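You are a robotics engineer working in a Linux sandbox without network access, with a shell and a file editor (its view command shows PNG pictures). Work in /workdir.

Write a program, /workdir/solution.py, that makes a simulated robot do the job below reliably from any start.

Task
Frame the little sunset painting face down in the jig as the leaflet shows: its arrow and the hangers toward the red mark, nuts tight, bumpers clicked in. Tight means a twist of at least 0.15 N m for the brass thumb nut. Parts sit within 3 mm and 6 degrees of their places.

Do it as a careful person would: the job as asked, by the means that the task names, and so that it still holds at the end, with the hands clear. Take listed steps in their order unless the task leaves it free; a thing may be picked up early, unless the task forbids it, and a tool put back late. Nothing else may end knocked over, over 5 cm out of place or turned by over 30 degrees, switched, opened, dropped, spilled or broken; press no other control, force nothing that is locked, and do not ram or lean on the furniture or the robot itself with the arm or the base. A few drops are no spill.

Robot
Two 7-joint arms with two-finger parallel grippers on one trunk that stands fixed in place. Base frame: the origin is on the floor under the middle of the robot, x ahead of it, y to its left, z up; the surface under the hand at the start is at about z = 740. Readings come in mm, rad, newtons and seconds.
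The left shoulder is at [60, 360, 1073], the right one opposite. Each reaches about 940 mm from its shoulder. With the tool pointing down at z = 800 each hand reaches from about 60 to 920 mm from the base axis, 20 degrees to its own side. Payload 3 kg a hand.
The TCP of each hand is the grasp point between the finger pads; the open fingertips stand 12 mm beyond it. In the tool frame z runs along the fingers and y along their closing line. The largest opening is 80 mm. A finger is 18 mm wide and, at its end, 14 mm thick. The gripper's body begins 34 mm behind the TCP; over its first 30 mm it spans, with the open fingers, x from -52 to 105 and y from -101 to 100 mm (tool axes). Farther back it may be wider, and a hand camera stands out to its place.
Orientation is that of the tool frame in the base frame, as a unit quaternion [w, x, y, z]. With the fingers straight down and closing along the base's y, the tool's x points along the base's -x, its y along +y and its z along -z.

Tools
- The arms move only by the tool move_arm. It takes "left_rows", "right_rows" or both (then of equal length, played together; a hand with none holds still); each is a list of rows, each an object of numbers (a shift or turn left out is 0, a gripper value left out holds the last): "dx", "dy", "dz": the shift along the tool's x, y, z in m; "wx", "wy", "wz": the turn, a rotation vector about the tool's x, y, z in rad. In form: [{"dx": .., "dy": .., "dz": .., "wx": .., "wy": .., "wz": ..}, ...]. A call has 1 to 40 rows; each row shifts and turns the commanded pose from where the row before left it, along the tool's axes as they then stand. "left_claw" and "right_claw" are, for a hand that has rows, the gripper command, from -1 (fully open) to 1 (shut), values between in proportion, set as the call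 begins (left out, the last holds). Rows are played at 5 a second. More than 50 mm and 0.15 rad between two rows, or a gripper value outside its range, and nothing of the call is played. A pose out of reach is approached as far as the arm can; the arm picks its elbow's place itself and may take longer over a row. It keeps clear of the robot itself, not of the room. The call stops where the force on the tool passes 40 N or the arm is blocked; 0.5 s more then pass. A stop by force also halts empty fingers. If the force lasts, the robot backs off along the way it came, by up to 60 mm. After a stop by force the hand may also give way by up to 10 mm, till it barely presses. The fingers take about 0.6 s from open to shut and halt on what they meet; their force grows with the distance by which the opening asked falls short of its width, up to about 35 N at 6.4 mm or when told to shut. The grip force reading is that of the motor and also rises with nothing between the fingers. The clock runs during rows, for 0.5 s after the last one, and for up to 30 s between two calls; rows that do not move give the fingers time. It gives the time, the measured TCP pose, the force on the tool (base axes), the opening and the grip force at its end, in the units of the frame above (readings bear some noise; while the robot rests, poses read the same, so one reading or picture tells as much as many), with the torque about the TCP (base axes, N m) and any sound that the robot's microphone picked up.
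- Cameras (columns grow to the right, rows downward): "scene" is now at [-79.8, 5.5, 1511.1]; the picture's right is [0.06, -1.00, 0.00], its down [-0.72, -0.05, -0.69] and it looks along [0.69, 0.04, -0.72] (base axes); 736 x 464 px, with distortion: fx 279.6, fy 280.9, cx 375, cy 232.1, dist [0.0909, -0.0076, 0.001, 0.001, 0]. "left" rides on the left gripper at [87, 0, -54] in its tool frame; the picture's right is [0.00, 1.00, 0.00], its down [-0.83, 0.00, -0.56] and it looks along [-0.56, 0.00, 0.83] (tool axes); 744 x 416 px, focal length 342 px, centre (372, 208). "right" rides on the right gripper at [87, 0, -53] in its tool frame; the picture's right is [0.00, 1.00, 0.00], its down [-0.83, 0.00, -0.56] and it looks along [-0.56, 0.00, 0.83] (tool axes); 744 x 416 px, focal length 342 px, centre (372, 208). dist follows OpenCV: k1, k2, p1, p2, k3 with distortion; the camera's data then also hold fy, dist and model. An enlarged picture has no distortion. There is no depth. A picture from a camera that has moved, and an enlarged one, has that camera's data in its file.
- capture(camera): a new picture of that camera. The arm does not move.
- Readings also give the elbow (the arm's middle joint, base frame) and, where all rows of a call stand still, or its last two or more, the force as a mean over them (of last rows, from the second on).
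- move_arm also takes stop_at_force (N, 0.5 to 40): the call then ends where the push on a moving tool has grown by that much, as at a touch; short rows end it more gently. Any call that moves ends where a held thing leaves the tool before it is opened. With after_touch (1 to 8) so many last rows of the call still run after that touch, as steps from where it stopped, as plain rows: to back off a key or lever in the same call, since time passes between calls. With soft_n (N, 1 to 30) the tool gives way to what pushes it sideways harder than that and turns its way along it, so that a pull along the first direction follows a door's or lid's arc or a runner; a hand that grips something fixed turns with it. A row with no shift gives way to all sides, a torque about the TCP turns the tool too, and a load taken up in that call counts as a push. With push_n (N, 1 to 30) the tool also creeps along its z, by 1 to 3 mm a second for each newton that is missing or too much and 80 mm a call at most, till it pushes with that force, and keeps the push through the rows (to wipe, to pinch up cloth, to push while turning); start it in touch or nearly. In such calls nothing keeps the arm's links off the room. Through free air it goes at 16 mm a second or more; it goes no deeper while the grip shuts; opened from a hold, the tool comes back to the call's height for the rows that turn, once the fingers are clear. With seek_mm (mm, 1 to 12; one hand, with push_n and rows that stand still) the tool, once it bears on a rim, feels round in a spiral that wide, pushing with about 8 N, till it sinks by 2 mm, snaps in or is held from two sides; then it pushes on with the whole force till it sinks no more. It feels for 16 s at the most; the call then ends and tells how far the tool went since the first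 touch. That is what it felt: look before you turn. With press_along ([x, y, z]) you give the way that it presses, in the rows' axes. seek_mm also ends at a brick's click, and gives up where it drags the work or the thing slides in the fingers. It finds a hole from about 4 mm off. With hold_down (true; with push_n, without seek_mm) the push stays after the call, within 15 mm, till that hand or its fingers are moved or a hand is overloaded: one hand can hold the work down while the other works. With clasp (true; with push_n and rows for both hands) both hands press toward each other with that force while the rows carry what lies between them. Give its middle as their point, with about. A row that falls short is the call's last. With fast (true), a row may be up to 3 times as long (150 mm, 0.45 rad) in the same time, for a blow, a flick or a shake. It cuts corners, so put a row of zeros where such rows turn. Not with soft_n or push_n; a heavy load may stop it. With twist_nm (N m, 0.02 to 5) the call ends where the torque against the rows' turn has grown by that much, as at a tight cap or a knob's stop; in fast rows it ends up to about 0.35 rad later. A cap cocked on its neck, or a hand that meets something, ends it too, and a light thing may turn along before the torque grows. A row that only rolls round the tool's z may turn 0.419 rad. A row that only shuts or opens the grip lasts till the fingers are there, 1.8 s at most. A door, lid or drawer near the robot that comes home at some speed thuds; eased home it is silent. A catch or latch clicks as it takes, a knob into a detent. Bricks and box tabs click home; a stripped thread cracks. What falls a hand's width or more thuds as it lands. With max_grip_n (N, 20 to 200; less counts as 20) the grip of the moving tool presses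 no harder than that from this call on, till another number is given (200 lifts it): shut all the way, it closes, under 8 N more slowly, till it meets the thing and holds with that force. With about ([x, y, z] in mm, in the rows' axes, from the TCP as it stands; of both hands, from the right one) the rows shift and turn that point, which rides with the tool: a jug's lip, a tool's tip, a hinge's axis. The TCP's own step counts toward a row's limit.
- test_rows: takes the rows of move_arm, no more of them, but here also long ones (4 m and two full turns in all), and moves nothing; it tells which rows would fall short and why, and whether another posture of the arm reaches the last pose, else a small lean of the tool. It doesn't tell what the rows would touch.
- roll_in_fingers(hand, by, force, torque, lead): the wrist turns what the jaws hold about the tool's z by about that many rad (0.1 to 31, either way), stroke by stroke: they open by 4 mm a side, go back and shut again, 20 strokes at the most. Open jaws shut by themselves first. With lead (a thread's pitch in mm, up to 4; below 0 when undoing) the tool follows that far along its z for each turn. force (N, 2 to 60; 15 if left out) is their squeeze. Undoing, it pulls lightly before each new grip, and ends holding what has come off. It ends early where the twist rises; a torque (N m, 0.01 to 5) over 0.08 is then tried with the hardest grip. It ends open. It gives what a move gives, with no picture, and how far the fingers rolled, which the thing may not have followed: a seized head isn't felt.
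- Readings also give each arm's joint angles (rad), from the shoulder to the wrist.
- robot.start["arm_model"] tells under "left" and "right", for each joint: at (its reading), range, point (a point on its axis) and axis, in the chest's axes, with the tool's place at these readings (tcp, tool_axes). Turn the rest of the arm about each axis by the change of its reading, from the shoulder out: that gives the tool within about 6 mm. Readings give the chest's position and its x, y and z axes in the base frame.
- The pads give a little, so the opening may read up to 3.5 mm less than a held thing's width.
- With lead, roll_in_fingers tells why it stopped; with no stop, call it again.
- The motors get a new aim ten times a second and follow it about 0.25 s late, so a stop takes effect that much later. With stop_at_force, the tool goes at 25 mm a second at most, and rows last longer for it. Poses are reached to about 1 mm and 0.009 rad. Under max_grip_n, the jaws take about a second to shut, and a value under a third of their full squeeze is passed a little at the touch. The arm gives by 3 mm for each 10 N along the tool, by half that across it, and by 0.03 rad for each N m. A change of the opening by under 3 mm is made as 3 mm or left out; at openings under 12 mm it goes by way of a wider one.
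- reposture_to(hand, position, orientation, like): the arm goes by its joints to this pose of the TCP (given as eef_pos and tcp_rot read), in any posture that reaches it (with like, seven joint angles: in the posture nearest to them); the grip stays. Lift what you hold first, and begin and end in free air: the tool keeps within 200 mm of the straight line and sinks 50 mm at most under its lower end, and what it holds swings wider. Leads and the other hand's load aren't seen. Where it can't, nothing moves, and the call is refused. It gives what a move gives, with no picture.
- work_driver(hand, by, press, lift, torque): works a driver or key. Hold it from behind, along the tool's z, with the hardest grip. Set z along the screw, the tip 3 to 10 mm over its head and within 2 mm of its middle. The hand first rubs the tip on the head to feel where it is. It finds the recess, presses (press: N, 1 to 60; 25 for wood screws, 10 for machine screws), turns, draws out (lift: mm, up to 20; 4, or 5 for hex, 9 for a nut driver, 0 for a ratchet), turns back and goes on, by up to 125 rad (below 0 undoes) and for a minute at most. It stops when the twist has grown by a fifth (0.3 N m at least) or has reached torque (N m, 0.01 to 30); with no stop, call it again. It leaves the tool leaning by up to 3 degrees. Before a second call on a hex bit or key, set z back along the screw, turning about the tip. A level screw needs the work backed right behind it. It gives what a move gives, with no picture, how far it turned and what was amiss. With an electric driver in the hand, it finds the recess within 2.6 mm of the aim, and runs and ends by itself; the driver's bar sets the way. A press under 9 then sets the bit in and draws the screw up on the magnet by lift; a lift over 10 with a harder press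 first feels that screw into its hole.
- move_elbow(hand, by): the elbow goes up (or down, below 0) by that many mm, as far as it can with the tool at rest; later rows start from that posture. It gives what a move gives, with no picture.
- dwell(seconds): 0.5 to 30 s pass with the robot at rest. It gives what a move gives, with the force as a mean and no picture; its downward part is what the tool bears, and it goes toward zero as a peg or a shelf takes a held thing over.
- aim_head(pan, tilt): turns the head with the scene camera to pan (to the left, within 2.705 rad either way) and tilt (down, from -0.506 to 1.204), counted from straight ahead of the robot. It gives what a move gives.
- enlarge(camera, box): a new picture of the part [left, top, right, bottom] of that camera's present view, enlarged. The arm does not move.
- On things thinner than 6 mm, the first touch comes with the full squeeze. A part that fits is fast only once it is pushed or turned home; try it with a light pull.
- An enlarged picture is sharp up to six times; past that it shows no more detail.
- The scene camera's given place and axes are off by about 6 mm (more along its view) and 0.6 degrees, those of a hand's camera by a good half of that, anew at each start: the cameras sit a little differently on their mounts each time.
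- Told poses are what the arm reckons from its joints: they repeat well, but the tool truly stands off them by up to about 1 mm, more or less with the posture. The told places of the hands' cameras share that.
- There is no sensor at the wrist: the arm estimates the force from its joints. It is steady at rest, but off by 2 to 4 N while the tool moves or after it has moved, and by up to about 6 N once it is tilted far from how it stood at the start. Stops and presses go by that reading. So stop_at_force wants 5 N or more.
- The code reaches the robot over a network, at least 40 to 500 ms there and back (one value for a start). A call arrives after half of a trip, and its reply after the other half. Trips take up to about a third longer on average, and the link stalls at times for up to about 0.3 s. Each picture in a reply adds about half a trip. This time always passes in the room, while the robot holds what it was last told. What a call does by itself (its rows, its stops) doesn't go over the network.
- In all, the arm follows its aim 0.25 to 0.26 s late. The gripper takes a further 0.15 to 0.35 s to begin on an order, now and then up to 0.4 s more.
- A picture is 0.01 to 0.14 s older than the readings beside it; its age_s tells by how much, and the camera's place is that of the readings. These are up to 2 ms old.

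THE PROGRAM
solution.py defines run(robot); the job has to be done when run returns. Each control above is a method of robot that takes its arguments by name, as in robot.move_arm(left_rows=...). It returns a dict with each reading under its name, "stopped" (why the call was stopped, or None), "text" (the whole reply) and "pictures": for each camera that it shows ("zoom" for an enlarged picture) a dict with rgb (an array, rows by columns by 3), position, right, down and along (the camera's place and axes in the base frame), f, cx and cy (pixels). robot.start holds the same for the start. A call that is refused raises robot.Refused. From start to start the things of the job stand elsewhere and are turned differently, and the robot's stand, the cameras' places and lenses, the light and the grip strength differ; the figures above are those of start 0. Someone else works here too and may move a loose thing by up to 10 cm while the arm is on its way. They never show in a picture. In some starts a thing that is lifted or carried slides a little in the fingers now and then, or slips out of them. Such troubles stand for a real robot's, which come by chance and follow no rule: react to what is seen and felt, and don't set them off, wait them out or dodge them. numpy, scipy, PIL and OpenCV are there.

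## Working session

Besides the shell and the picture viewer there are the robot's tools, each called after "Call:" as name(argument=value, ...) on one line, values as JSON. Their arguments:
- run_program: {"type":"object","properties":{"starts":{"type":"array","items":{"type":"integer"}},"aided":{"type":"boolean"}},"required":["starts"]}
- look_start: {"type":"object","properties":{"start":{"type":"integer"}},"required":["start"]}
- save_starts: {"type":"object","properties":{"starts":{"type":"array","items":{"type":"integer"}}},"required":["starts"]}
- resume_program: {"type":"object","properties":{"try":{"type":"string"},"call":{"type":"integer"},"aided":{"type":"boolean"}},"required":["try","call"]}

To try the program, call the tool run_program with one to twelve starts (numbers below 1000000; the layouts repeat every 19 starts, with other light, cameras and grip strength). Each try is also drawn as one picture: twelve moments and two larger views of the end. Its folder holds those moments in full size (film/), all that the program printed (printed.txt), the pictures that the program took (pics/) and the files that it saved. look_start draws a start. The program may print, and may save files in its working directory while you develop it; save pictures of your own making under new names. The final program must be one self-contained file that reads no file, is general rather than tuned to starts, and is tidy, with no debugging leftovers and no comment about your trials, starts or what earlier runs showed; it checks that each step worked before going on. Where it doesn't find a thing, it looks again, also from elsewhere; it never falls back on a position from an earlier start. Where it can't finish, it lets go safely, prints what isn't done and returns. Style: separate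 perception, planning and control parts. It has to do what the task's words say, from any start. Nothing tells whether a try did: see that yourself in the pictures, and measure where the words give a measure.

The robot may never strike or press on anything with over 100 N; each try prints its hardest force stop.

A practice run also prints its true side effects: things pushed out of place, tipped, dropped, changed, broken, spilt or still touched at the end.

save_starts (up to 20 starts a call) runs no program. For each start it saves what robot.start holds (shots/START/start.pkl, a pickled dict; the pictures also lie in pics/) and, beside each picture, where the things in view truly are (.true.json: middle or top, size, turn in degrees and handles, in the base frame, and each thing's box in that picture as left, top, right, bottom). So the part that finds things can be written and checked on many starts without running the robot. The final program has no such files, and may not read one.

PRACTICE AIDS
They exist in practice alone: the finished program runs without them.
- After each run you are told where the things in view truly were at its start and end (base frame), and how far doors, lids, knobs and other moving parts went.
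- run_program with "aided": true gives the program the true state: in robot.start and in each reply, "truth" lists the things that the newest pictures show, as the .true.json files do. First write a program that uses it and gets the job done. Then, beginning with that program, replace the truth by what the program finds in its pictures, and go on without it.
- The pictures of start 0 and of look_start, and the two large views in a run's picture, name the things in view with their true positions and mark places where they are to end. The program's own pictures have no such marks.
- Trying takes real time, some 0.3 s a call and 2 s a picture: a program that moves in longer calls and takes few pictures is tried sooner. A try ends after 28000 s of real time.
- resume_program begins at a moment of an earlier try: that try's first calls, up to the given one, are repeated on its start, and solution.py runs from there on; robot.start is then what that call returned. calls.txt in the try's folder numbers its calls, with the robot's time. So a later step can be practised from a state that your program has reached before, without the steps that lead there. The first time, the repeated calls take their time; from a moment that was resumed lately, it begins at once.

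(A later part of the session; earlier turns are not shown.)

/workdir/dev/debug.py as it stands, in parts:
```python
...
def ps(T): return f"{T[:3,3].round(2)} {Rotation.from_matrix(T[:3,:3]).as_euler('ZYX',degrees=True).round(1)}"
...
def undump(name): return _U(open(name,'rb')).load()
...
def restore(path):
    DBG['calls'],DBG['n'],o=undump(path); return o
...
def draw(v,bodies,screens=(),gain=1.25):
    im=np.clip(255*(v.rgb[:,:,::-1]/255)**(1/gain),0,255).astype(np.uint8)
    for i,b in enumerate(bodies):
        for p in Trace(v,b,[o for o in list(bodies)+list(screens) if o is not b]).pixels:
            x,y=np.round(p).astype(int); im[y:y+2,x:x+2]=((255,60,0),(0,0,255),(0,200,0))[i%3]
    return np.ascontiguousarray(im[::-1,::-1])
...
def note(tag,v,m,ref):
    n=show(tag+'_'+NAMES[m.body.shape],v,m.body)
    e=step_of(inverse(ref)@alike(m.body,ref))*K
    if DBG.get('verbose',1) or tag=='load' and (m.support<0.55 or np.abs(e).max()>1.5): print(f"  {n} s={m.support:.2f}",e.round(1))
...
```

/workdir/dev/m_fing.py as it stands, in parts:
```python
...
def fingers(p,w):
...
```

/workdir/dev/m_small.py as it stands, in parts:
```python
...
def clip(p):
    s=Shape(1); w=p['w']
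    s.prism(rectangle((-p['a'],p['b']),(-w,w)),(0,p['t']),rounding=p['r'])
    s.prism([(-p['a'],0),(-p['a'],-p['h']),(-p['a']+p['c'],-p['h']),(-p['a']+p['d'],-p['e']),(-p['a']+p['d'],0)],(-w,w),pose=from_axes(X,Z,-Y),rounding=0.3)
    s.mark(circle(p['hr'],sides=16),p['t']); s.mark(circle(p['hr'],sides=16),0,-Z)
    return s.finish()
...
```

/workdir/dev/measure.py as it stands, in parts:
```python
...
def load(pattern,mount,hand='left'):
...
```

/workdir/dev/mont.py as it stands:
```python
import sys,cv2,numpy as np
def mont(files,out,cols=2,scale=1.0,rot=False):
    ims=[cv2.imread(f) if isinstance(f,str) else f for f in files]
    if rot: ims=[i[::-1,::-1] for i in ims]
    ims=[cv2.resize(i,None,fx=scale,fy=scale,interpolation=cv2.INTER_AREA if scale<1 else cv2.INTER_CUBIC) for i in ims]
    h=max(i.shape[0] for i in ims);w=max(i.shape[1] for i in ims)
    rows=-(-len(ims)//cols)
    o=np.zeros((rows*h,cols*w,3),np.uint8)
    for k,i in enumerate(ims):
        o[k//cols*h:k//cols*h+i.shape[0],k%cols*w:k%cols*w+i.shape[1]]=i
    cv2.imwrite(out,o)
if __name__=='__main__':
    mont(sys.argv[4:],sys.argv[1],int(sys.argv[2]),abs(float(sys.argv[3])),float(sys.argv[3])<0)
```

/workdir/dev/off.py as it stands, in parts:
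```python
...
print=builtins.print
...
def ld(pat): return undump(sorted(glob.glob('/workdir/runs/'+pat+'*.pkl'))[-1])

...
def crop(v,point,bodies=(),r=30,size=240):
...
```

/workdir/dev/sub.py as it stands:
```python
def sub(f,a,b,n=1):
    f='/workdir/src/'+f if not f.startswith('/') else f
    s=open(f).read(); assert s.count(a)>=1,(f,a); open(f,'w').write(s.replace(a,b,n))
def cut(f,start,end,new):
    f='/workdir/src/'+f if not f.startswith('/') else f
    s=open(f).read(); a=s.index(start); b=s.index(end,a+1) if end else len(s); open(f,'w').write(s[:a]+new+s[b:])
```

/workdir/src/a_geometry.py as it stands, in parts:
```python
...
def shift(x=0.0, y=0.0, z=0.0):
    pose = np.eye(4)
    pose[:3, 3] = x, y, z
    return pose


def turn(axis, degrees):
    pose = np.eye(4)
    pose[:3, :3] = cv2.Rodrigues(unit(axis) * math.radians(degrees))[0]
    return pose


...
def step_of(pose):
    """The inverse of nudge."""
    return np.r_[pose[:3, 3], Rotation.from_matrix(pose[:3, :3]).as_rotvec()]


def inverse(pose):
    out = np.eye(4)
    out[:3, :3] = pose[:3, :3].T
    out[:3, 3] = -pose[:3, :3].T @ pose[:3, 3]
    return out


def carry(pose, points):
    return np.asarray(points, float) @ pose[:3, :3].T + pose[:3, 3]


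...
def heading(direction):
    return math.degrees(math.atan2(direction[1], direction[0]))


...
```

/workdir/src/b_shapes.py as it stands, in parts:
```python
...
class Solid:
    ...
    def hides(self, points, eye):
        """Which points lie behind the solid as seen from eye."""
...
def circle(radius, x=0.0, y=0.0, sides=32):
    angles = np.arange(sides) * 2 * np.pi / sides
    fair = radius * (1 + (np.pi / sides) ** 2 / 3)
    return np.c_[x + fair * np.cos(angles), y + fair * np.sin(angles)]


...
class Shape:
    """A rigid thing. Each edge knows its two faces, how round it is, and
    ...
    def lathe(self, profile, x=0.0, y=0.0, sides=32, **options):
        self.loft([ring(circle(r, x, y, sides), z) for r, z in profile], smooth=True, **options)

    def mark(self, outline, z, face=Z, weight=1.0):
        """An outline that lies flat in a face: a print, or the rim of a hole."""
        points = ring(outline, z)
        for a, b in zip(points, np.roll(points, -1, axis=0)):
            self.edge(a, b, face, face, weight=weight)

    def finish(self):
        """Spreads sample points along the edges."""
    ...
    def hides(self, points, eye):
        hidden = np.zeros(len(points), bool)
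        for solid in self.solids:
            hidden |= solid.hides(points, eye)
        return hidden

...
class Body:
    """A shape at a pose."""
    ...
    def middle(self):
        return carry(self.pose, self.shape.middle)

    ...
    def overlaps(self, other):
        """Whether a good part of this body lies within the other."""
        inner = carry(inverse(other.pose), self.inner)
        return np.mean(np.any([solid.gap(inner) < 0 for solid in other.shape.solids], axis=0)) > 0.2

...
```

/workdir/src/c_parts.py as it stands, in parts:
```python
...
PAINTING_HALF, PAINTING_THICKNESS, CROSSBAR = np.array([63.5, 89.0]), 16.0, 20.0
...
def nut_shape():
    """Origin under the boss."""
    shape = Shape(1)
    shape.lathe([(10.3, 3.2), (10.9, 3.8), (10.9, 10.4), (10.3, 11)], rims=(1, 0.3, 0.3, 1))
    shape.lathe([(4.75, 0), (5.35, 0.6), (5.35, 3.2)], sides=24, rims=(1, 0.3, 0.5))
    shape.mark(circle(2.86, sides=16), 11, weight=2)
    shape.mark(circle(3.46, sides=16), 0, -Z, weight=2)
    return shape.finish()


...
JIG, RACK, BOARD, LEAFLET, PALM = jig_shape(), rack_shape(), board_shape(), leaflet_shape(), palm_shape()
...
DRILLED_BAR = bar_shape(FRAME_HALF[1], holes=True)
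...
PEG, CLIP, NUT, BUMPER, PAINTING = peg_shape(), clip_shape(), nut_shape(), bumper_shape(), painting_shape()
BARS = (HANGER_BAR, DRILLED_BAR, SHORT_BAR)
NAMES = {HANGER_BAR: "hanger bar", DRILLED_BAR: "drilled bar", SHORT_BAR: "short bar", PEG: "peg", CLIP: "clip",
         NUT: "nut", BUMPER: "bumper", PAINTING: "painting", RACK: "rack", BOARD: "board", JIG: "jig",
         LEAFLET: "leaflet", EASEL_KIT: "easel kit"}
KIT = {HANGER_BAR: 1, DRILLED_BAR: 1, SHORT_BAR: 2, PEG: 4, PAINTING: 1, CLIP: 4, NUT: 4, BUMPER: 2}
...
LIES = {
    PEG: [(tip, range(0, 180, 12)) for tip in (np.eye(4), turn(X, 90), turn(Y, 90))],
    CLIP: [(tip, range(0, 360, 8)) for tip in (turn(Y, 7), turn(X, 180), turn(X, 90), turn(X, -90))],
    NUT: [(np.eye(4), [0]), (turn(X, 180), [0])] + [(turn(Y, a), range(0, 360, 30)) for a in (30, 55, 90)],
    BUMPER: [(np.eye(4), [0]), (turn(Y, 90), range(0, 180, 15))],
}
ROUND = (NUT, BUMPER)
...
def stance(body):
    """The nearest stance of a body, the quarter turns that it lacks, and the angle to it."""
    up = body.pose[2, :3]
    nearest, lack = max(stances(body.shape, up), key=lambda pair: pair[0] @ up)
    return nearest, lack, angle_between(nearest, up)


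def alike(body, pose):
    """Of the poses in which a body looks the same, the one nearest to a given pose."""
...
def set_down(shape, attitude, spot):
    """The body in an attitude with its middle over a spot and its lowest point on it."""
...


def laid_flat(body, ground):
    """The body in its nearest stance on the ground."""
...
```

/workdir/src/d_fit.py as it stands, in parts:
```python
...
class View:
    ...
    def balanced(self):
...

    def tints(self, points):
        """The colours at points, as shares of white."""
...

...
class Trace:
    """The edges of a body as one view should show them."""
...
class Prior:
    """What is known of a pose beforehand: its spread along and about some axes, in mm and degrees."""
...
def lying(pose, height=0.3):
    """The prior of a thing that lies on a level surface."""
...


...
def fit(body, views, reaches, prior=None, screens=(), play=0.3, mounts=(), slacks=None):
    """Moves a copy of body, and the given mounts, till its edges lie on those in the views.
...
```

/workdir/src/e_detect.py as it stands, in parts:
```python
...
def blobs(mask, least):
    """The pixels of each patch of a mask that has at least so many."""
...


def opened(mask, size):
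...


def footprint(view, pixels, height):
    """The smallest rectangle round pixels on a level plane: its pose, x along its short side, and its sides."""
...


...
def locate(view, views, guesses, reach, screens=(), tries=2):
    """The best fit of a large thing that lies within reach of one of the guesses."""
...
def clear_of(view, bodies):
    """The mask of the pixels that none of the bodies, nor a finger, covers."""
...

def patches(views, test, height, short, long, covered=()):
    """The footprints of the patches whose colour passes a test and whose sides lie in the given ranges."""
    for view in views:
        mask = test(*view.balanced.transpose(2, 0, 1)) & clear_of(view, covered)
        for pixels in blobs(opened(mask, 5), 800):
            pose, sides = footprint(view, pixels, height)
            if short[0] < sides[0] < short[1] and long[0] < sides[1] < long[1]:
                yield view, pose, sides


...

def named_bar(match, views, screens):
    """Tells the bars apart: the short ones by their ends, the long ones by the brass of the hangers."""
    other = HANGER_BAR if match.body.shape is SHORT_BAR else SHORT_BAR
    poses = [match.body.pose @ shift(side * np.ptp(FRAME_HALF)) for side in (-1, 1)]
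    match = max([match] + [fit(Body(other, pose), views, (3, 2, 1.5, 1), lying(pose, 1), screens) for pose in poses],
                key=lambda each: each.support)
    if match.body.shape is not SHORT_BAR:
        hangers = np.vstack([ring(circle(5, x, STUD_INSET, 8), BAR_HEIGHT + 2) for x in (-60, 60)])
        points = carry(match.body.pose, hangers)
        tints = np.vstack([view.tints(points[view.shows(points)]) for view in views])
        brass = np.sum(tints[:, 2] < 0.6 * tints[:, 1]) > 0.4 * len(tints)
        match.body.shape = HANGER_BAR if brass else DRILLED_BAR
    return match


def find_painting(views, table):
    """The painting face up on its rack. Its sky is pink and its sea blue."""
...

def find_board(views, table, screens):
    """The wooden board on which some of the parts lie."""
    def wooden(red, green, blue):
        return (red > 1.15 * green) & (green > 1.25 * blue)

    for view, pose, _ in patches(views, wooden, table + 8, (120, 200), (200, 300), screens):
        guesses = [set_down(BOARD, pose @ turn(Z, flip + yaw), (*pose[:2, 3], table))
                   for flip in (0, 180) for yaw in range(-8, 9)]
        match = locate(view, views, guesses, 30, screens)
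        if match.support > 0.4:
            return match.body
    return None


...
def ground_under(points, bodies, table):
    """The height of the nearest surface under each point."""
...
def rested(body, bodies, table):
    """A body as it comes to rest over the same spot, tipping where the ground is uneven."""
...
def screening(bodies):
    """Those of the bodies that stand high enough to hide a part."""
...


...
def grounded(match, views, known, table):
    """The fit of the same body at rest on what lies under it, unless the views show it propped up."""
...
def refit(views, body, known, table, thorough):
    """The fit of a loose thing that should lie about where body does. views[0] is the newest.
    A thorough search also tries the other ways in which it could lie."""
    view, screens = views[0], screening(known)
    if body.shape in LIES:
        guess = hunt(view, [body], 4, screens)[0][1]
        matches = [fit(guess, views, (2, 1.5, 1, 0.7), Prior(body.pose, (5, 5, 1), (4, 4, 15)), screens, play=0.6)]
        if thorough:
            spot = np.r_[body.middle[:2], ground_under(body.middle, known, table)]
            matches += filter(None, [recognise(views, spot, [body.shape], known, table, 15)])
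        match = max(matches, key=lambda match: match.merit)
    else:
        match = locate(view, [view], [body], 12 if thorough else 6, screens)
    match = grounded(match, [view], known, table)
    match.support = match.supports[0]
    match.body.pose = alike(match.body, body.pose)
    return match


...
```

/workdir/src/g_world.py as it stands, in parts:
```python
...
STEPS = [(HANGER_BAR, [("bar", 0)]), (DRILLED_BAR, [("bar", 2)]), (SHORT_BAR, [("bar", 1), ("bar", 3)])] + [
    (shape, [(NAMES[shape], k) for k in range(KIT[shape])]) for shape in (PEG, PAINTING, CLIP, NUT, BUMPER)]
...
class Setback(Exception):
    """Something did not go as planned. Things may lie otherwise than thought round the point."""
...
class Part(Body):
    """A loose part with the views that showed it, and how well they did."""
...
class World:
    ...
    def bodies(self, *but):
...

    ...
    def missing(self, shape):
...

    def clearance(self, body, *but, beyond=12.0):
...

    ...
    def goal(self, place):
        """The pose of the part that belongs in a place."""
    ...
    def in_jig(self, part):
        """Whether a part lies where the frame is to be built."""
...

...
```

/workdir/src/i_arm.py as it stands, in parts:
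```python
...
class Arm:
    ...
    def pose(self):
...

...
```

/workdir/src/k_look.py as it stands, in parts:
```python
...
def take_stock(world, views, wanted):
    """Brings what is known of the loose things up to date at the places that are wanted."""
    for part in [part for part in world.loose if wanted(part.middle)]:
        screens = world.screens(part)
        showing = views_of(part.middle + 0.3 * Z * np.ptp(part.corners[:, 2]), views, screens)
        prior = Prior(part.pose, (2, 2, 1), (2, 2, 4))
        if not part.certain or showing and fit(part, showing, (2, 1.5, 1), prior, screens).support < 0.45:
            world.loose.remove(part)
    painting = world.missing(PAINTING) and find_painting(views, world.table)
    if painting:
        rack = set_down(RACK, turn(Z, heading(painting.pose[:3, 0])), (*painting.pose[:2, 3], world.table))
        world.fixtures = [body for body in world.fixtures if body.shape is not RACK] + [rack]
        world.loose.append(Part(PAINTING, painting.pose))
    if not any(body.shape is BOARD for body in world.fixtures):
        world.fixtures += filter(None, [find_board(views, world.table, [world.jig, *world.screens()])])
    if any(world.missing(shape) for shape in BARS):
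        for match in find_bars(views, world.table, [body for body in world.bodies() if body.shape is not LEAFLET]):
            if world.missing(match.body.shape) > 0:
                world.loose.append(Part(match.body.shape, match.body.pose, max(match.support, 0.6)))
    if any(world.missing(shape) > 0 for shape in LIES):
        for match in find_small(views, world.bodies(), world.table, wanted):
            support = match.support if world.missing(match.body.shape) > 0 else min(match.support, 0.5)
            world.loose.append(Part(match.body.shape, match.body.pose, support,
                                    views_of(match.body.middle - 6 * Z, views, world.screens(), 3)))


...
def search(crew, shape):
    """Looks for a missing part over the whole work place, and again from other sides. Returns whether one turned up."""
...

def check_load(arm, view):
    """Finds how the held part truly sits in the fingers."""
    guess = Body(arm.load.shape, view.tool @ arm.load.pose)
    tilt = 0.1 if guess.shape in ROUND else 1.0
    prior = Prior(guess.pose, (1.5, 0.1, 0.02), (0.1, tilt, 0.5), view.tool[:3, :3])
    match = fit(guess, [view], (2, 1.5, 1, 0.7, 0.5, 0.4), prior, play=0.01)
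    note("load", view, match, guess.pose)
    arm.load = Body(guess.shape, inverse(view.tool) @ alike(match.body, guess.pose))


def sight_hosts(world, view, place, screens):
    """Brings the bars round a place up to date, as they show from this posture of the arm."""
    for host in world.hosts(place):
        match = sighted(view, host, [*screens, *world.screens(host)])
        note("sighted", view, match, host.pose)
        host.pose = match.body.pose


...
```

```bash
cd /workdir; cat >> src/e_detect.py <<'EOF'


def held(view, guess):
    """The fit of a part in the fingers. If the view says so, it has slid along the pads or turned between them."""
    tool = view.tool

    def fitted(start, reaches, along, tilt):
        prior = Prior(start, along, (0.1, tilt, 0.5), tool[:3, :3])
        return fit(Body(guess.shape, start), [view], reaches + (1.5, 1, 0.7, 0.5, 0.4), prior, play=0.01)

    def slipped(moves):
        starts = [tool @ shift(x, 0, z) @ turn(Y, tilt) @ inverse(tool) @ guess.pose for x, z, tilt in moves]
        return max((fitted(start, (3, 2), (3, 0.1, 3), 4) for start in starts), key=lambda match: match.support)

    firm = fitted(guess.pose, (2,), (1.5, 0.1, 0.02), 0.1 if guess.shape in ROUND else 1.0)
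    loose = slipped([(0, 0, 0)])
    if max(firm.support, loose.support) < 0.7:
        loose = slipped(itertools.product((0, -5, 5), (0, 4), (0, -8, 8)))
    return loose if loose.support > firm.support + 0.07 else firm
EOF
cat > /tmp/t1.py <<'EOF'
exec(open('/workdir/dev/off.py').read())
import time
for s in (21,24,25,27,29,32):
    out=[]
    for f in sorted(glob.glob(f'/workdir/runs/036_start{s}/d*_load_*.pkl')):
        v,(b,)=undump(f); t=time.time(); m=held(v,b)
        e=step_of(inverse(v.tool)@alike(m.body,b.pose)@inverse(b.pose)@v.tool)*K
        if np.abs(e).max()>0.8 or m.support<0.65: out.append(f"{os.path.basename(f)[:4]} {NAMES[b.shape][:7]} s={m.support:.2f} x={e[0]:.1f} z={e[2]:.1f} tilt={e[4]:.1f} {time.time()-t:.1f}s")
    print(s,len(glob.glob(f'/workdir/runs/036_start{s}/d*_load_*.pkl')),*out,sep='\n  ')
EOF
python3 /tmp/t1.py
```

```text
21
  48
  d003 hanger  s=0.75 x=-3.9 z=3.0 tilt=2.6 0.0s
  d004 hanger  s=0.80 x=-5.1 z=3.4 tilt=3.1 0.0s
  d006 hanger  s=0.72 x=0.4 z=-5.5 tilt=-4.4 0.0s
  d010 hanger  s=0.83 x=-6.1 z=3.9 tilt=3.5 0.0s
  d011 hanger  s=0.86 x=-6.9 z=4.2 tilt=3.7 0.0s
  d012 hanger  s=0.80 x=-3.4 z=-1.8 tilt=-1.4 0.0s
  d013 hanger  s=0.73 x=0.7 z=-5.6 tilt=-4.4 0.0s
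  d022 drilled s=0.93 x=-0.1 z=2.0 tilt=1.6 0.0s
  d023 drilled s=0.96 x=-0.1 z=2.0 tilt=1.7 0.0s
  d073 peg s=0.86 x=1.5 z=-1.3 tilt=0.4 0.0s
  d135 nut s=0.94 x=-1.2 z=1.0 tilt=1.9 0.0s
  d136 nut s=0.93 x=-1.4 z=1.1 tilt=1.8 0.0s
  d158 nut s=0.94 x=-0.7 z=0.5 tilt=1.4 0.0s
  d159 nut s=0.92 x=-0.4 z=0.3 tilt=1.6 0.0s
  d173 nut s=0.95 x=-1.6 z=1.3 tilt=0.7 0.0s
  d181 nut s=0.92 x=-0.2 z=0.2 tilt=1.9 0.0s
  d182 nut s=0.94 x=-1.8 z=1.5 tilt=2.1 0.0s
24
  7
  d043 drilled s=0.84 x=0.1 z=-1.7 tilt=-1.4 0.0s
  d045 drilled s=0.82 x=0.3 z=-4.5 tilt=-3.5 0.0s
25
  20
  d010 drilled s=0.83 x=0.2 z=-4.3 tilt=-3.5 0.0s
  d068 paintin s=0.95 x=0.4 z=-2.5 tilt=-0.1 0.0s
27
  8
  d008 hanger  s=0.88 x=0.9 z=4.1 tilt=-3.4 0.4s
  d013 drilled s=0.71 x=0.8 z=0.0 tilt=1.4 0.0s
  d015 drilled s=0.64 x=-8.3 z=7.9 tilt=0.9 0.5s
  d016 drilled s=0.81 x=-0.2 z=5.6 tilt=0.5 0.5s
29
  35
  d010 drilled s=0.73 x=0.1 z=-4.0 tilt=-3.1 0.0s
  d128 nut s=0.93 x=-1.2 z=1.0 tilt=1.9 0.0s
  d129 nut s=0.91 x=-1.3 z=1.0 tilt=1.7 0.0s
  d139 nut s=0.92 x=-2.1 z=1.7 tilt=1.8 0.0s
  d140 nut s=0.94 x=-2.1 z=1.6 tilt=1.8 0.0s
  d151 nut s=0.93 x=-0.6 z=0.4 tilt=1.8 0.0s
  d152 nut s=0.94 x=-0.9 z=0.6 tilt=1.6 0.0s
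  d170 nut s=0.93 x=-1.8 z=1.3 tilt=1.5 0.0s
32
  40
  d036 short b s=0.86 x=-0.1 z=1.2 tilt=0.8 0.0s
  d074 peg s=0.96 x=1.4 z=-1.1 tilt=0.2 0.0s
  d083 paintin s=0.95 x=0.2 z=-1.8 tilt=-0.3 0.0s
  d127 nut s=0.93 x=-0.9 z=0.6 tilt=1.4 0.0s
  d128 nut s=0.87 x=-0.9 z=0.7 tilt=0.7 0.0s
  d139 nut s=0.92 x=-0.6 z=0.5 tilt=1.3 0.0s
  d140 nut s=0.94 x=-0.6 z=0.4 tilt=1.5 0.0s
  d150 nut s=0.77 x=-4.4 z=3.0 tilt=2.3 0.5s
  d154 nut s=0.91 x=-0.3 z=0.2 tilt=1.6 0.0s
  d160 nut s=0.85 x=3.4 z=-3.1 tilt=0.6 0.0s
  d186 nut s=0.93 x=-0.5 z=-4.8 tilt=3.6 0.4s
  d192 nut s=0.54 x=-15.3 z=5.6 tilt=5.2 0.4s
```

```bash
cd /workdir; cat > /tmp/t2.py <<'EOF'
exec(open('/workdir/dev/off.py').read())
fs=[f for s in (21,29,32) for f in sorted(glob.glob(f'/workdir/runs/036_start{s}/d*_load_nut.pkl'))[:4:2]]
ims=[]
for f in fs:
    v,(b,)=undump(f)
    ims.append(crop(v,b.middle,[b],r=15,size=480))
cv2.imwrite('/tmp/o.png',np.vstack([np.hstack(ims[:3]),np.hstack(ims[3:6])]))
EOF
python3 /tmp/t2.py
```

```text
(no output)
```

View /tmp/o.png

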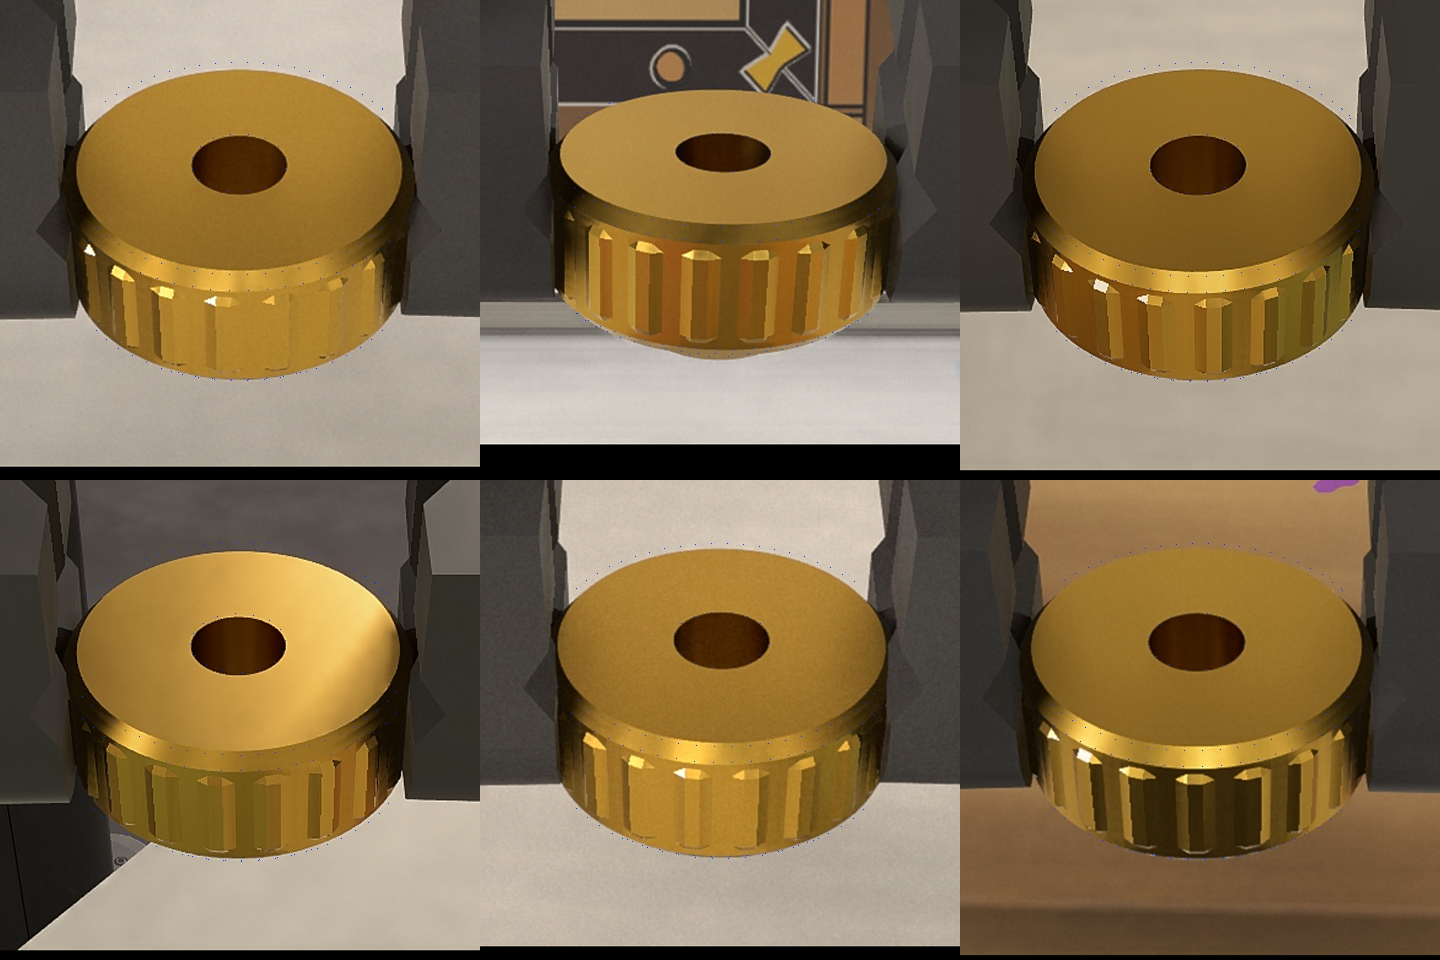

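```bash
cd /workdir; cat > /tmp/t3.py <<'EOF'
exec(open('/workdir/dev/off.py').read())
fs=[f for s in (21,29,32) for f in sorted(glob.glob(f'/workdir/runs/036_start{s}/d*_load_nut.pkl'))[:4]]
D=[undump(f) for f in fs]
def mk(p):
    r1,c1,R,r0,c0,z0,h=p
    shape = Shape(1)
    shape.lathe([(r0, z0), (R, z0+c0), (R, 11-c1), (r1, 11)], rims=(1, 0.3, 0.3, 1))
    shape.lathe([(4.75, 0), (5.35, 0.6), (5.35, z0)], sides=24, rims=(1, 0.3, 0.5))
    shape.mark(circle(h, sides=16), 11, weight=2)
    shape.mark(circle(3.46, sides=16), 0, -Z, weight=2)
    return shape.finish()
def cost(p,verbose=False):
    sh=mk(p); tot=[]; E=[]
    for v,(b,) in D:
        m=fit(Body(sh,b.pose),[v],(1,0.7,0.5),Prior(b.pose,(1.5,0.1,0.02),(0.1,0.1,0.5),v.tool[:3,:3]),play=0.01)
        tr=Trace(v,Body(sh,m.body.pose)); o,c=tr.search(0.5); w=tr.weights*np.clip((c-0.02)/0.12,0,1)
        tot.append(np.sum(w*np.exp(-0.5*(o/tr.scale/0.1)**2))/tr.weights.sum())
        if verbose:
            m2=fit(Body(sh,b.pose),[v],(2,1.5,1,0.7,0.5,0.4),Prior(b.pose,(3,0.1,3),(0.1,4,0.5),v.tool[:3,:3]),play=0.01)
            E.append(np.r_[m.support,m2.support,(step_of(inverse(v.tool)@m2.body.pose@inverse(m.body.pose)@v.tool)*K)[[0,2,4]]])
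    if verbose: print(np.array(E))
    return -np.mean(tot)
p=np.array([9.95,1.0,10.9,10.1,0.8,3.2,2.9]); best=cost(p); print(best,cost([10.3,.6,10.9,10.3,.6,3.2,2.86]))
for st in (0.2,0.1,0.05):
  for rep in range(2):
    for i in range(7):
        for d in (st,-st):
            q=p.copy(); q[i]+=d; c=cost(q)
            if c<best: best,p=c,q; break
print(p,best); cost(p,True)
EOF
python3 /tmp/t3.py
```

```text
-0.6546916656868312 -0.4087248840262568
[ 9.75  1.6  10.9   9.5   0.8   3.2   2.85] -0.8268024925520603
[[ 0.96  0.96 -0.44  0.32 -0.11]
 [ 0.95  0.95 -0.42  0.31 -0.17]
 [ 0.96  0.98  0.99 -0.72  0.03]
 [ 0.89  0.92  1.26 -0.91  0.05]
 [ 0.97  0.97 -0.22  0.17 -0.04]
 [ 0.94  0.94 -0.07  0.06 -0.05]
 [ 0.93  0.97 -1.3   0.96 -0.28]
 [ 0.93  0.97 -1.14  0.84 -0.17]
 [ 0.97  0.97 -0.16  0.12 -0.39]
 [ 0.9   0.91 -0.23  0.17 -0.48]
 [ 0.96  0.96  0.32 -0.23 -0.18]
 [ 0.96  0.97  0.25 -0.17 -0.36]]
```

```bash
cd /workdir; cat > /tmp/t4.py <<'EOF'
exec(open('/tmp/t3.py').read().split('def cost')[0])
fs=[f for s in (21,29,32) for f in sorted(glob.glob(f'/workdir/runs/036_start{s}/d*_examine_nut.pkl'))[:9]]
D=[undump(f) for f in fs]
W={s:restore(f'/workdir/runs/036_start{s}/ck_clips.pkl').world for s in (21,29,32)}
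for p in ([10.3,.6,10.9,10.3,.6,3.2,2.86],[9.75,1.6,10.9,9.5,.8,3.2,2.85],[9.8,1.2,10.9,9.7,1.0,3.2,2.85],[9.9,1.1,10.9,9.9,1.0,3.2,2.85]):
    sh=mk(p); E=[]
    for f,(v,(b,)) in zip(fs,D):
        w=W[int(f.split('start')[1][:2])]
        if stance(b)[1]==1: continue
        g=laid_flat(b,ground_under(b.middle+5*Z,w.fixtures,w.table))
        s=b.middle-v.eye; g.pose=shift(*(s*(g.middle[2]-b.middle[2])/s[2]*(1,1,0)))@g.pose
        m=fit(Body(sh,g.pose),[v],(2,1.5,1,0.7,0.5),lying(g.pose,0.02),play=0.01)
        m2=fit(m.body,[v],(1,0.7,0.5,0.5),lying(g.pose,5),play=0.01)
        E.append((m.support,m2.support,m2.body.pose[2,3]-m.body.pose[2,3],stance(b)[1]))
    E=np.array(E); print(p,E.mean(0),E[:,2].std()); print(E[:,2].round(1),E[:,3])
EOF
python3 /tmp/t4.py
```

```text
[10.3, 0.6, 10.9, 10.3, 0.6, 3.2, 2.86] [ 0.68  0.76 -1.53  0.  ] 2.6594328812120174
[ 1.7  0.1 -1.9  1.8 -2.1 -4.4 -3.3  2.1  0.4 -4.9 -3.8  0.1  0.3 -7.6 -4.5 -3.2  1.5 -0.7  1.  -4.  -1.8 -4.5 -3.6  1.4  1.6] [0. 0. 0. 0. 0. 0. 0. 0. 0. 0. 0. 0. 0. 0. 0. 0. 0. 0. 0. 0. 0. 0. 0. 0. 0.]
[9.75, 1.6, 10.9, 9.5, 0.8, 3.2, 2.85] [ 0.86  0.88 -0.49  0.  ] 0.6259757798707737
[-0.1 -0.6 -1.6  0.4 -0.   0.4  0.1 -0.5 -0.9  0.3 -0.2 -0.  -0.6 -1.8 -1.  -0.1 -0.1 -0.  -0.7 -0.8 -0.8 -0.2 -0.2 -1.4 -1.7] [0. 0. 0. 0. 0. 0. 0. 0. 0. 0. 0. 0. 0. 0. 0. 0. 0. 0. 0. 0. 0. 0. 0. 0. 0.]
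[9.8, 1.2, 10.9, 9.7, 1.0, 3.2, 2.85] [ 0.85  0.88 -1.04  0.  ] 0.6589029299931011
[-0.8 -1.  -2.2 -0.3 -0.2 -0.2 -0.3 -1.1 -1.3 -0.3 -0.6 -0.8 -0.9 -2.2 -1.7 -0.4 -1.  -0.5 -1.3 -1.2 -1.4 -1.  -0.6 -2.1 -2.4] [0. 0. 0. 0. 0. 0. 0. 0. 0. 0. 0. 0. 0. 0. 0. 0. 0. 0. 0. 0. 0. 0. 0. 0. 0.]
[9.9, 1.1, 10.9, 9.9, 1.0, 3.2, 2.85] [ 0.83  0.89 -1.98  0.  ] 0.818197872111742
[-2.2 -1.7 -3.6 -1.3 -0.6 -1.4 -1.  -2.2 -2.1 -1.7 -1.3 -1.9 -1.6 -3.4 -1.6 -1.1 -2.  -1.2 -2.5 -1.9 -2.8 -2.2 -1.3 -3.2 -3.7] [0. 0. 0. 0. 0. 0. 0. 0. 0. 0. 0. 0. 0. 0. 0. 0. 0. 0. 0. 0. 0. 0. 0. 0. 0.]
```

```bash
cd /workdir; cat > /tmp/p2.py <<'EOF'
import sys; sys.path.insert(0,'/workdir/dev')
from sub import sub,cut
sub('c_parts.py',"shape.lathe([(10.3, 3.2), (10.9, 3.8), (10.9, 10.4), (10.3, 11)]","shape.lathe([(9.55, 3.2), (10.9, 4), (10.9, 9.4), (9.75, 11)]")
cut('k_look.py','def check_load(','def sight_hosts(','''def check_load(arm, view):
    """Finds how the held part truly sits in the fingers."""
    guess = Body(arm.load.shape, view.tool @ arm.load.pose)
    match = held(view, guess)
    note("load", view, match, guess.pose)
    if match.support < 0.45:
        raise Setback(f"the {NAMES[guess.shape]} sits askew in the fingers", guess.middle)
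    arm.load = Body(guess.shape, inverse(view.tool) @ alike(match.body, guess.pose))


''')
EOF
python3 /tmp/p2.py; cat > /tmp/t5.py <<'EOF'
exec(open('/workdir/dev/off.py').read())
for s in (24,25,27): print(s,[os.path.basename(f)[:-4] for f in sorted(glob.glob(f'/workdir/runs/036_start{s}/d*.pkl'))][-26:])
EOF
python3 /tmp/t5.py; tail -25 runs/036_start24/printed.txt | cut -c1-200; tail -22 runs/036_start27/printed.txt| cut -c1-200; tail -12 runs/036_start25/printed.txt| cut -c1-200
```

```text
24 ['d063_rescan', 'd064_rescan', 'd065_rescan', 'd066_rescan', 'd067_rescan', 'd068_rescan', 'd069_rescan', 'd070_rescan', 'd071_rescan', 'd072_rescan', 'd073_rescan', 'd074_rescan', 'd075_rescan', 'd076_rescan', 'd077_rescan', 'd078_rescan', 'd079_rescan', 'd080_rescan', 'd081_rescan', 'd082_rescan', 'd083_rescan', 'd084_rescan', 'd085_rescan', 'd086_rescan', 'd087_rescan', 'd088_rescan']
25 ['d098_rescan', 'd099_rescan', 'd100_rescan', 'd101_rescan', 'd102_rescan', 'd103_rescan', 'd104_rescan', 'd105_rescan', 'd106_rescan', 'd107_rescan', 'd108_rescan', 'd109_rescan', 'd110_rescan', 'd111_rescan', 'd112_rescan', 'd113_rescan', 'd114_rescan', 'd115_rescan', 'd116_rescan', 'd117_rescan', 'd118_rescan', 'd119_rescan', 'd120_rescan', 'd121_rescan', 'd122_rescan', 'd123_rescan']
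27 ['d025_rescan', 'd026_rescan', 'd027_rescan', 'd028_rescan', 'd029_rescan', 'd030_rescan', 'd031_rescan', 'd032_rescan', 'd033_rescan', 'd034_rescan', 'd035_rescan', 'd036_rescan', 'd037_rescan', 'd038_rescan', 'd039_rescan', 'd040_rescan', 'd041_rescan', 'd042_rescan', 'd043_rescan', 'd044_rescan', 'd045_rescan', 'd046_rescan', 'd047_rescan', 'd048_rescan', 'd049_rescan', 'd050_rescan']
Setback: the fingers missed the clip.
[168 d27] DRAG clip [644. -43. 755.] right lean 0
  touch 1.38 [-0.1  0.9  1.1]
  dragged [-24.62  23.53  -1.22] [-24.75  24.75   0.  ] [ 0.7 -1.1 -0.5]
[179 d29] ! [619. -18. 755.]
Setback: the clip is not where it was.
[189 d31] clip [639. -35. 755.] left lean 0 w14 -> (array([757.,  97., 744.]), 0)
  closed 13.0 14 [-0.23  0.    0.29]
[205 d35] hanger bar [498. 395. 760.] left lean 0 w26 -> ('bar', 0)
  closed 25.6 26.0 [ 0.13 -0.    0.19]
  d038_load_hanger_bar s=0.69 [-0.2  0.   0.  -0.  -1.9  0.6]
  down 0.13 [-2.1  0.9  4. ]
  result 0.82 [ 0.56 -0.46  0.   -0.   -0.01  0.12]
[229 d40] drilled bar [580. 257. 760.] left lean 0 w26 -> ('bar', 2)
  closed 25.6 26.0 [0.27 0.   0.93]
  d043_load_drilled_bar s=0.76 [-1.2  0.   0.  -0.   1.8 -0.5]
  down 2.85 [-4.1  3.8  8.1]
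  d045_load_drilled_bar s=0.61 [-0.5  0.   0.  -0.   2.1  0.1]
  down 1.42 [-1.2  1.3  5.3]
  result 0.48 [ 0.35  0.51  0.01 -0.    0.   -0.1 ]
[261 d46] ! [485.  55. 752.]
Setback: the drilled bar is not in its place.
Stopped: no drilled bar is to be found.
Not done: drilled bar not in place, short bar not in place, short bar not in place, peg not in place, peg not in place, peg not in place, peg not in place, painting not in place, clip not in place, cl
END calls=449 t=893.5 real=1371 setbacks=7
[138 d17] drilled bar [535. 345. 760.] left lean 0 w26 -> ('bar', 2)
  closed 25.7 26.0 [-0.04 -0.    0.08]
  d020_load_drilled_bar s=0.70 [-1.7  0.1  0.  -0.   2.  -0.5]
STOP[150] reposture_to stopped (left hand): the held thing left the tool; the commanded pose is now the measured one
HEARD[150] thud
[151 d20] ! [470. 182. 876.]
Setback: the drilled bar slipped out of the fingers.
REFUSED reposture_to it found no way there; nothing moved
[284 d50] ! [959. 155. 759.]
Setback: neither hand gets at the drilled bar.
[284 d50] ! [959. 155. 759.]
Setback: neither hand gets at the drilled bar.
[284 d50] ! [959. 155. 759.]
Setback: neither hand gets at the drilled bar.
[284 d50] ! [959. 155. 759.]
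Setback: neither hand gets at the drilled bar.
[284 d50] ! [959. 155. 759.]
Setback: neither hand gets at the drilled bar.
[284 d50] ! [959. 155. 759.]
Stopped: DEV setback cap: neither hand gets at the drilled bar.
Not done: drilled bar not in place, short bar not in place, short bar not in place, peg not in place, peg not in place, peg not in place, peg not in place, painting not in place, clip not in place, cl
END calls=285 t=598.6 real=1055 setbacks=9
  painting 0.8
  painting 0.75
  offer 0.74 [-2.55  2.15  0.53  0.24 -0.09 -0.1 ]
  offer 0.79 [-0.2  -0.28 -0.01 -0.11 -0.09  0.05]
  enter False [0.24 0.56 0.18] 15.92 -0.1
STOP[335] move_arm stopped in row 3 (left hand): it sank and bears again, or is held from two sides; the commanded pose is now th
  seek True [ 1.26 -0.1   7.53  0.28 -4.02  0.28]
[340 d81] ! [627.   5. 765.]
Setback: the painting is not in its place.
Stopped: no painting is to be found.
Not done: painting not in place, clip not in place, clip not in place, clip not in place, clip not in place, nut not in place, nut not in place, nut not in place, nut not in place, bumper not in place
END calls=528 t=992.6 real=1358 setbacks=2
```

```bash
cd /workdir; python3 - <<'EOF'
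import cv2,numpy as np,glob
fs=['036_start24/d047','036_start24/d048','036_start27/d021','036_start27/d022','036_start25/d082','036_start25/d083']
ims=[cv2.imread(glob.glob(f'runs/{f}*.jpg')[0]) for f in fs]
ims=[cv2.resize(i,(744,416)) for i in ims]
cv2.imwrite('/tmp/o.png',np.vstack([np.hstack(ims[k:k+2]) for k in (0,2,4)]))
EOF
```

```text
(no output)
```

View /tmp/o.png

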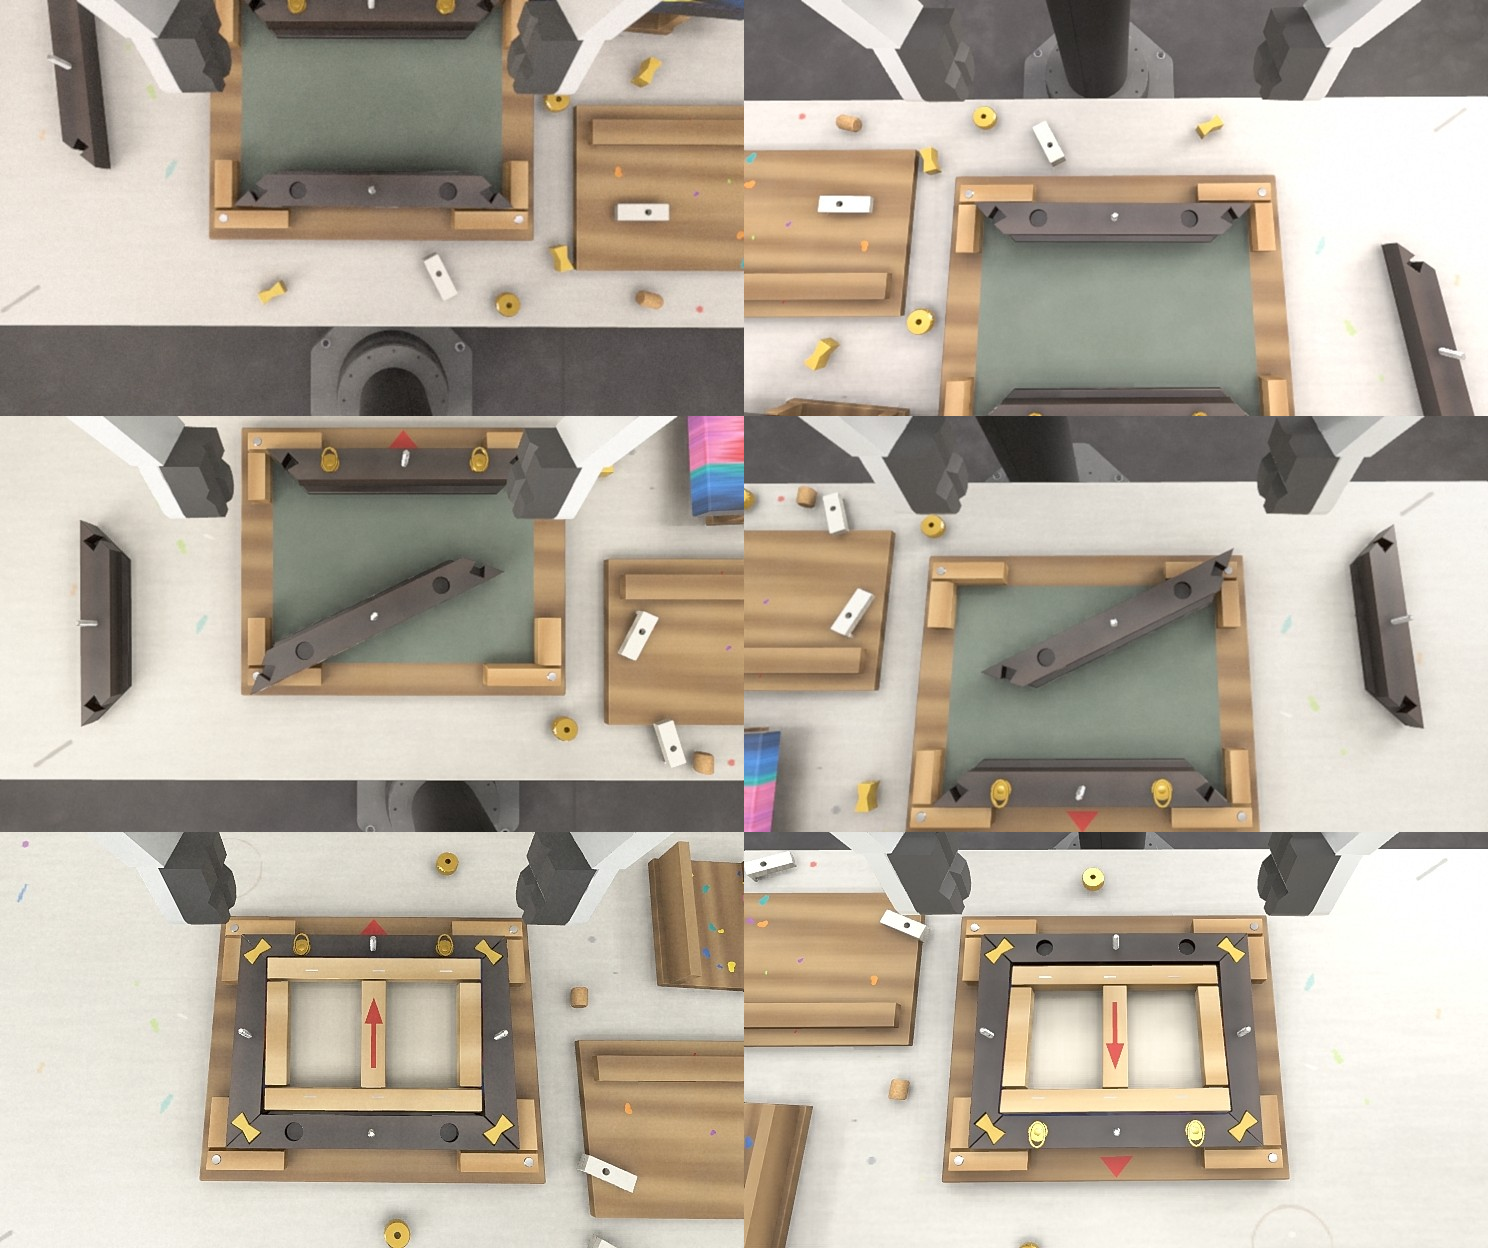

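```bash
cd /workdir; cat > /tmp/p3.py <<'EOF'
import sys; sys.path.insert(0,'/workdir/dev')
from sub import sub,cut
cut('e_detect.py','def patches(','def named_bar(','''def patches(views, test, height, short, long, covered=(), least=800):
    """The footprints of the patches whose colour passes a test and whose sides lie in the given ranges."""
    for view in views:
        mask = test(*view.balanced.transpose(2, 0, 1)) & clear_of(view, covered)
        for pixels in blobs(opened(mask, 5 if least > 200 else 2), least):
            pose, sides = footprint(view, pixels, height)
            if short[0] < sides[0] < short[1] and long[0] < sides[1] < long[1]:
                yield view, pose, sides


def aslant(match, views, known, table):
    """The fit of a large thing that may lean on what lies under it, if that shows better than the given one."""
    best, screens = match, screening(known)
    ground = [body for body in known if body.clearance(match.body) < 30]
    views = [view for view in views if len(Trace(view, match.body, screens).chosen) > 30] or views
    for _ in range(2):
        starts = (best.body, rested(best.body, ground, table))
        best = max([best] + [fit(start, views, (5, 4, 3, 2, 1.5, 1, 1), Prior(start.pose, (30, 30, 4), (4, 4, 30)), screens)
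                             for start in starts], key=lambda each: each.support)
    return best if best.support > match.support + 0.07 else match


def set_on(shape, attitude, spot, known, table):
    """A large thing at rest over a spot, on whatever lies there."""
    ground = [body for body in known if body.shape not in (*LIES, LEAFLET)]
    return rested(set_down(shape, attitude, (*spot[:2], ground_under(spot + 20 * Z, ground, table))), ground, table)


def turned(body, degrees):
    """The body turned about the vertical through its middle."""
    return Body(body.shape, shift(*body.middle) @ turn(Z, degrees) @ shift(*-body.middle) @ body.pose)


def find_bars(views, known, table):
    """The fits of the dark bars, the best first. Those that stand free on the table are the easiest to find."""
    def dark(red, green, blue):
        return (red + green + blue < 1.6) & (green < 1.03 * red) & (blue > 0.6 * red)

    bars, lacking = [], sum(KIT[shape] for shape in BARS) - sum(body.shape in BARS for body in known)
    for (widest, flats), view in itertools.product(((70, (JIG, BOARD)), (130, (JIG, BOARD)), (90, ())), views):
        others = [*known, *(bar.body for bar in bars)]
        screens = screening(others)
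        covered = screens + [body for body in known if body.shape in flats]
        if not flats and len(bars) >= lacking:
            break
        for _, pose, sides in patches([view], dark, table + (10 if flats else 25), (18, widest), (90, 330), covered):
            if any(body.hides(pose[None, :3, 3], view.eye) for body in known if body.shape is LEAFLET):
                continue
            guesses = [set_on(shape, pose @ turn(Z, yaw), pose[:3, 3], () if flats else others, table)
                       for shape in (HANGER_BAR, SHORT_BAR) for yaw in (90, 270)]
            guesses = [turned(guess, yaw) for guess in guesses for yaw in np.arange(-9, 10, 1.5)]
            match = locate(view, views, guesses, max(sides[0] / 2, abs(230 - sides[1]) / 2) + 8, screens, tries=4)
            match = aslant(match, views, others, table) if 0.15 < match.support < 0.65 else match
            match = named_bar(match, views, screens) if match.support > 0.35 else match
            if match.support > 0.45 and not any(match.body.overlaps(body) for body in others):
                bars.append(match)
    return sorted(bars, key=lambda match: -match.support)


''')
cut('e_detect.py','def find_board(','def find_board(','') if False else None
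sub('e_detect.py','def find_board(','''def find_painting_back(views, known, table):
    """The painting face down, found by its red arrow."""
    def red_ink(red, green, blue):
        return (red > 1.8 * green) & (blue > 0.75 * green)

    for view, pose, _ in patches(views, red_ink, table + 35, (8, 24), (40, 75), least=60):
        guesses = [set_on(PAINTING, pose @ turn(Z, yaw), pose[:3, 3], ground, table)
                   for yaw in (90, 270) for ground in (known, [body for body in known if body.shape is JIG])]
        match = locate(view, views, [turned(guess, yaw) for guess in guesses for yaw in range(-12, 13, 2)], 20, tries=4)
        match = aslant(match, views, known, table)
        flanks = view.tints(carry(match.body.pose, [(x, y, PAINTING_THICKNESS) for x in (12, -12) for y in (-4, 4)]))
        redness = flanks[:, 0] / flanks[:, 1]
        if match.support > 0.45:
            return Body(PAINTING, match.body.pose @ turn(Z, 180 * (redness[2:].sum() > redness[:2].sum())))
    return None


def find_board(''')
sub('e_detect.py','''        match = locate(view, [view], [body], 12 if thorough else 6, screens)
    match = grounded(match, [view], known, table)
''','''        match = locate(view, [view], [body], 12 if thorough else 6, screens)
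        match = aslant(match, [view], known, table) if match.support < 0.7 else match
    match = grounded(match, [view], known, table)
''')
cut('k_look.py','    painting = world.missing(PAINTING) and','    if not any(body.shape is BOARD','''    if world.missing(PAINTING):
        painting = find_painting(views, world.table) or find_painting_back(views, world.bodies(), world.table)
        world.loose += [Part(PAINTING, painting.pose)] if painting else []
        if painting and not any(body.shape is RACK for body in world.fixtures):
            world.fixtures.append(set_down(RACK, turn(Z, heading(painting.pose[:3, 0])), (*painting.middle[:2], world.table)))
''')
sub('k_look.py',"find_bars(views, world.table, [body for body in world.bodies() if body.shape is not LEAFLET])","find_bars(views, world.bodies(), world.table)")
EOF
python3 /tmp/p3.py; cat > /tmp/t6.py <<'EOF'
exec(open('/workdir/dev/off.py').read())
ims=[]
def built(w,places):
    for p in places:
        sh=next(s for s,pl in STEPS if p in pl); w.built[p]=Body(sh,w.goal(p))
        w.loose.remove(next(q for q in w.loose if q.shape is sh))
for s,ck,ds,pl,rm in ((24,'survey',(47,48),[('bar',0)],DRILLED_BAR),(27,'survey',(21,22),[('bar',0)],DRILLED_BAR),(25,'pegs',(82,83),[],PAINTING)):
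    crew=restore(f'/workdir/runs/036_start{s}/ck_{ck}.pkl'); w=crew.world; built(w,pl)
    w.loose=[p for p in w.loose if p.shape is not rm and not w.in_jig(p)]
    V=[ld(f'036_start{s}/d{d:03d}')[0] for d in ds]; t=time.time()
    if rm is PAINTING: B=[find_painting_back(V,w.bodies(),w.table)]
    else:
        M=find_bars(V,w.bodies(),w.table); B=[m.body for m in M]; print([m.support for m in M])
    print(s,[(NAMES[b.shape],ps(b.pose)) for b in B if b],time.time()-t)
    ims.append(np.hstack([cv2.resize(draw(v,[b for b in B if b]),(744,416)) for v in V]))
cv2.imwrite('/tmp/o.png',np.vstack(ims))
EOF
python3 /tmp/t6.py
```

```text
[np.float64(0.7094565011483033)]
24 [('drilled bar', '[481.36  53.47 758.01] [-90.2  -3.  -10.9]')] 3.9749679565429688
[np.float64(0.5099831825639809)]
27 [('short bar', '[323.35 117.81 736.34] [90.2  0.6 22.7]')] 4.778867721557617
25 [('painting', '[628.88   4.09 764.16] [-0.  -7.2 -0.1]')] 1.0201399326324463
```

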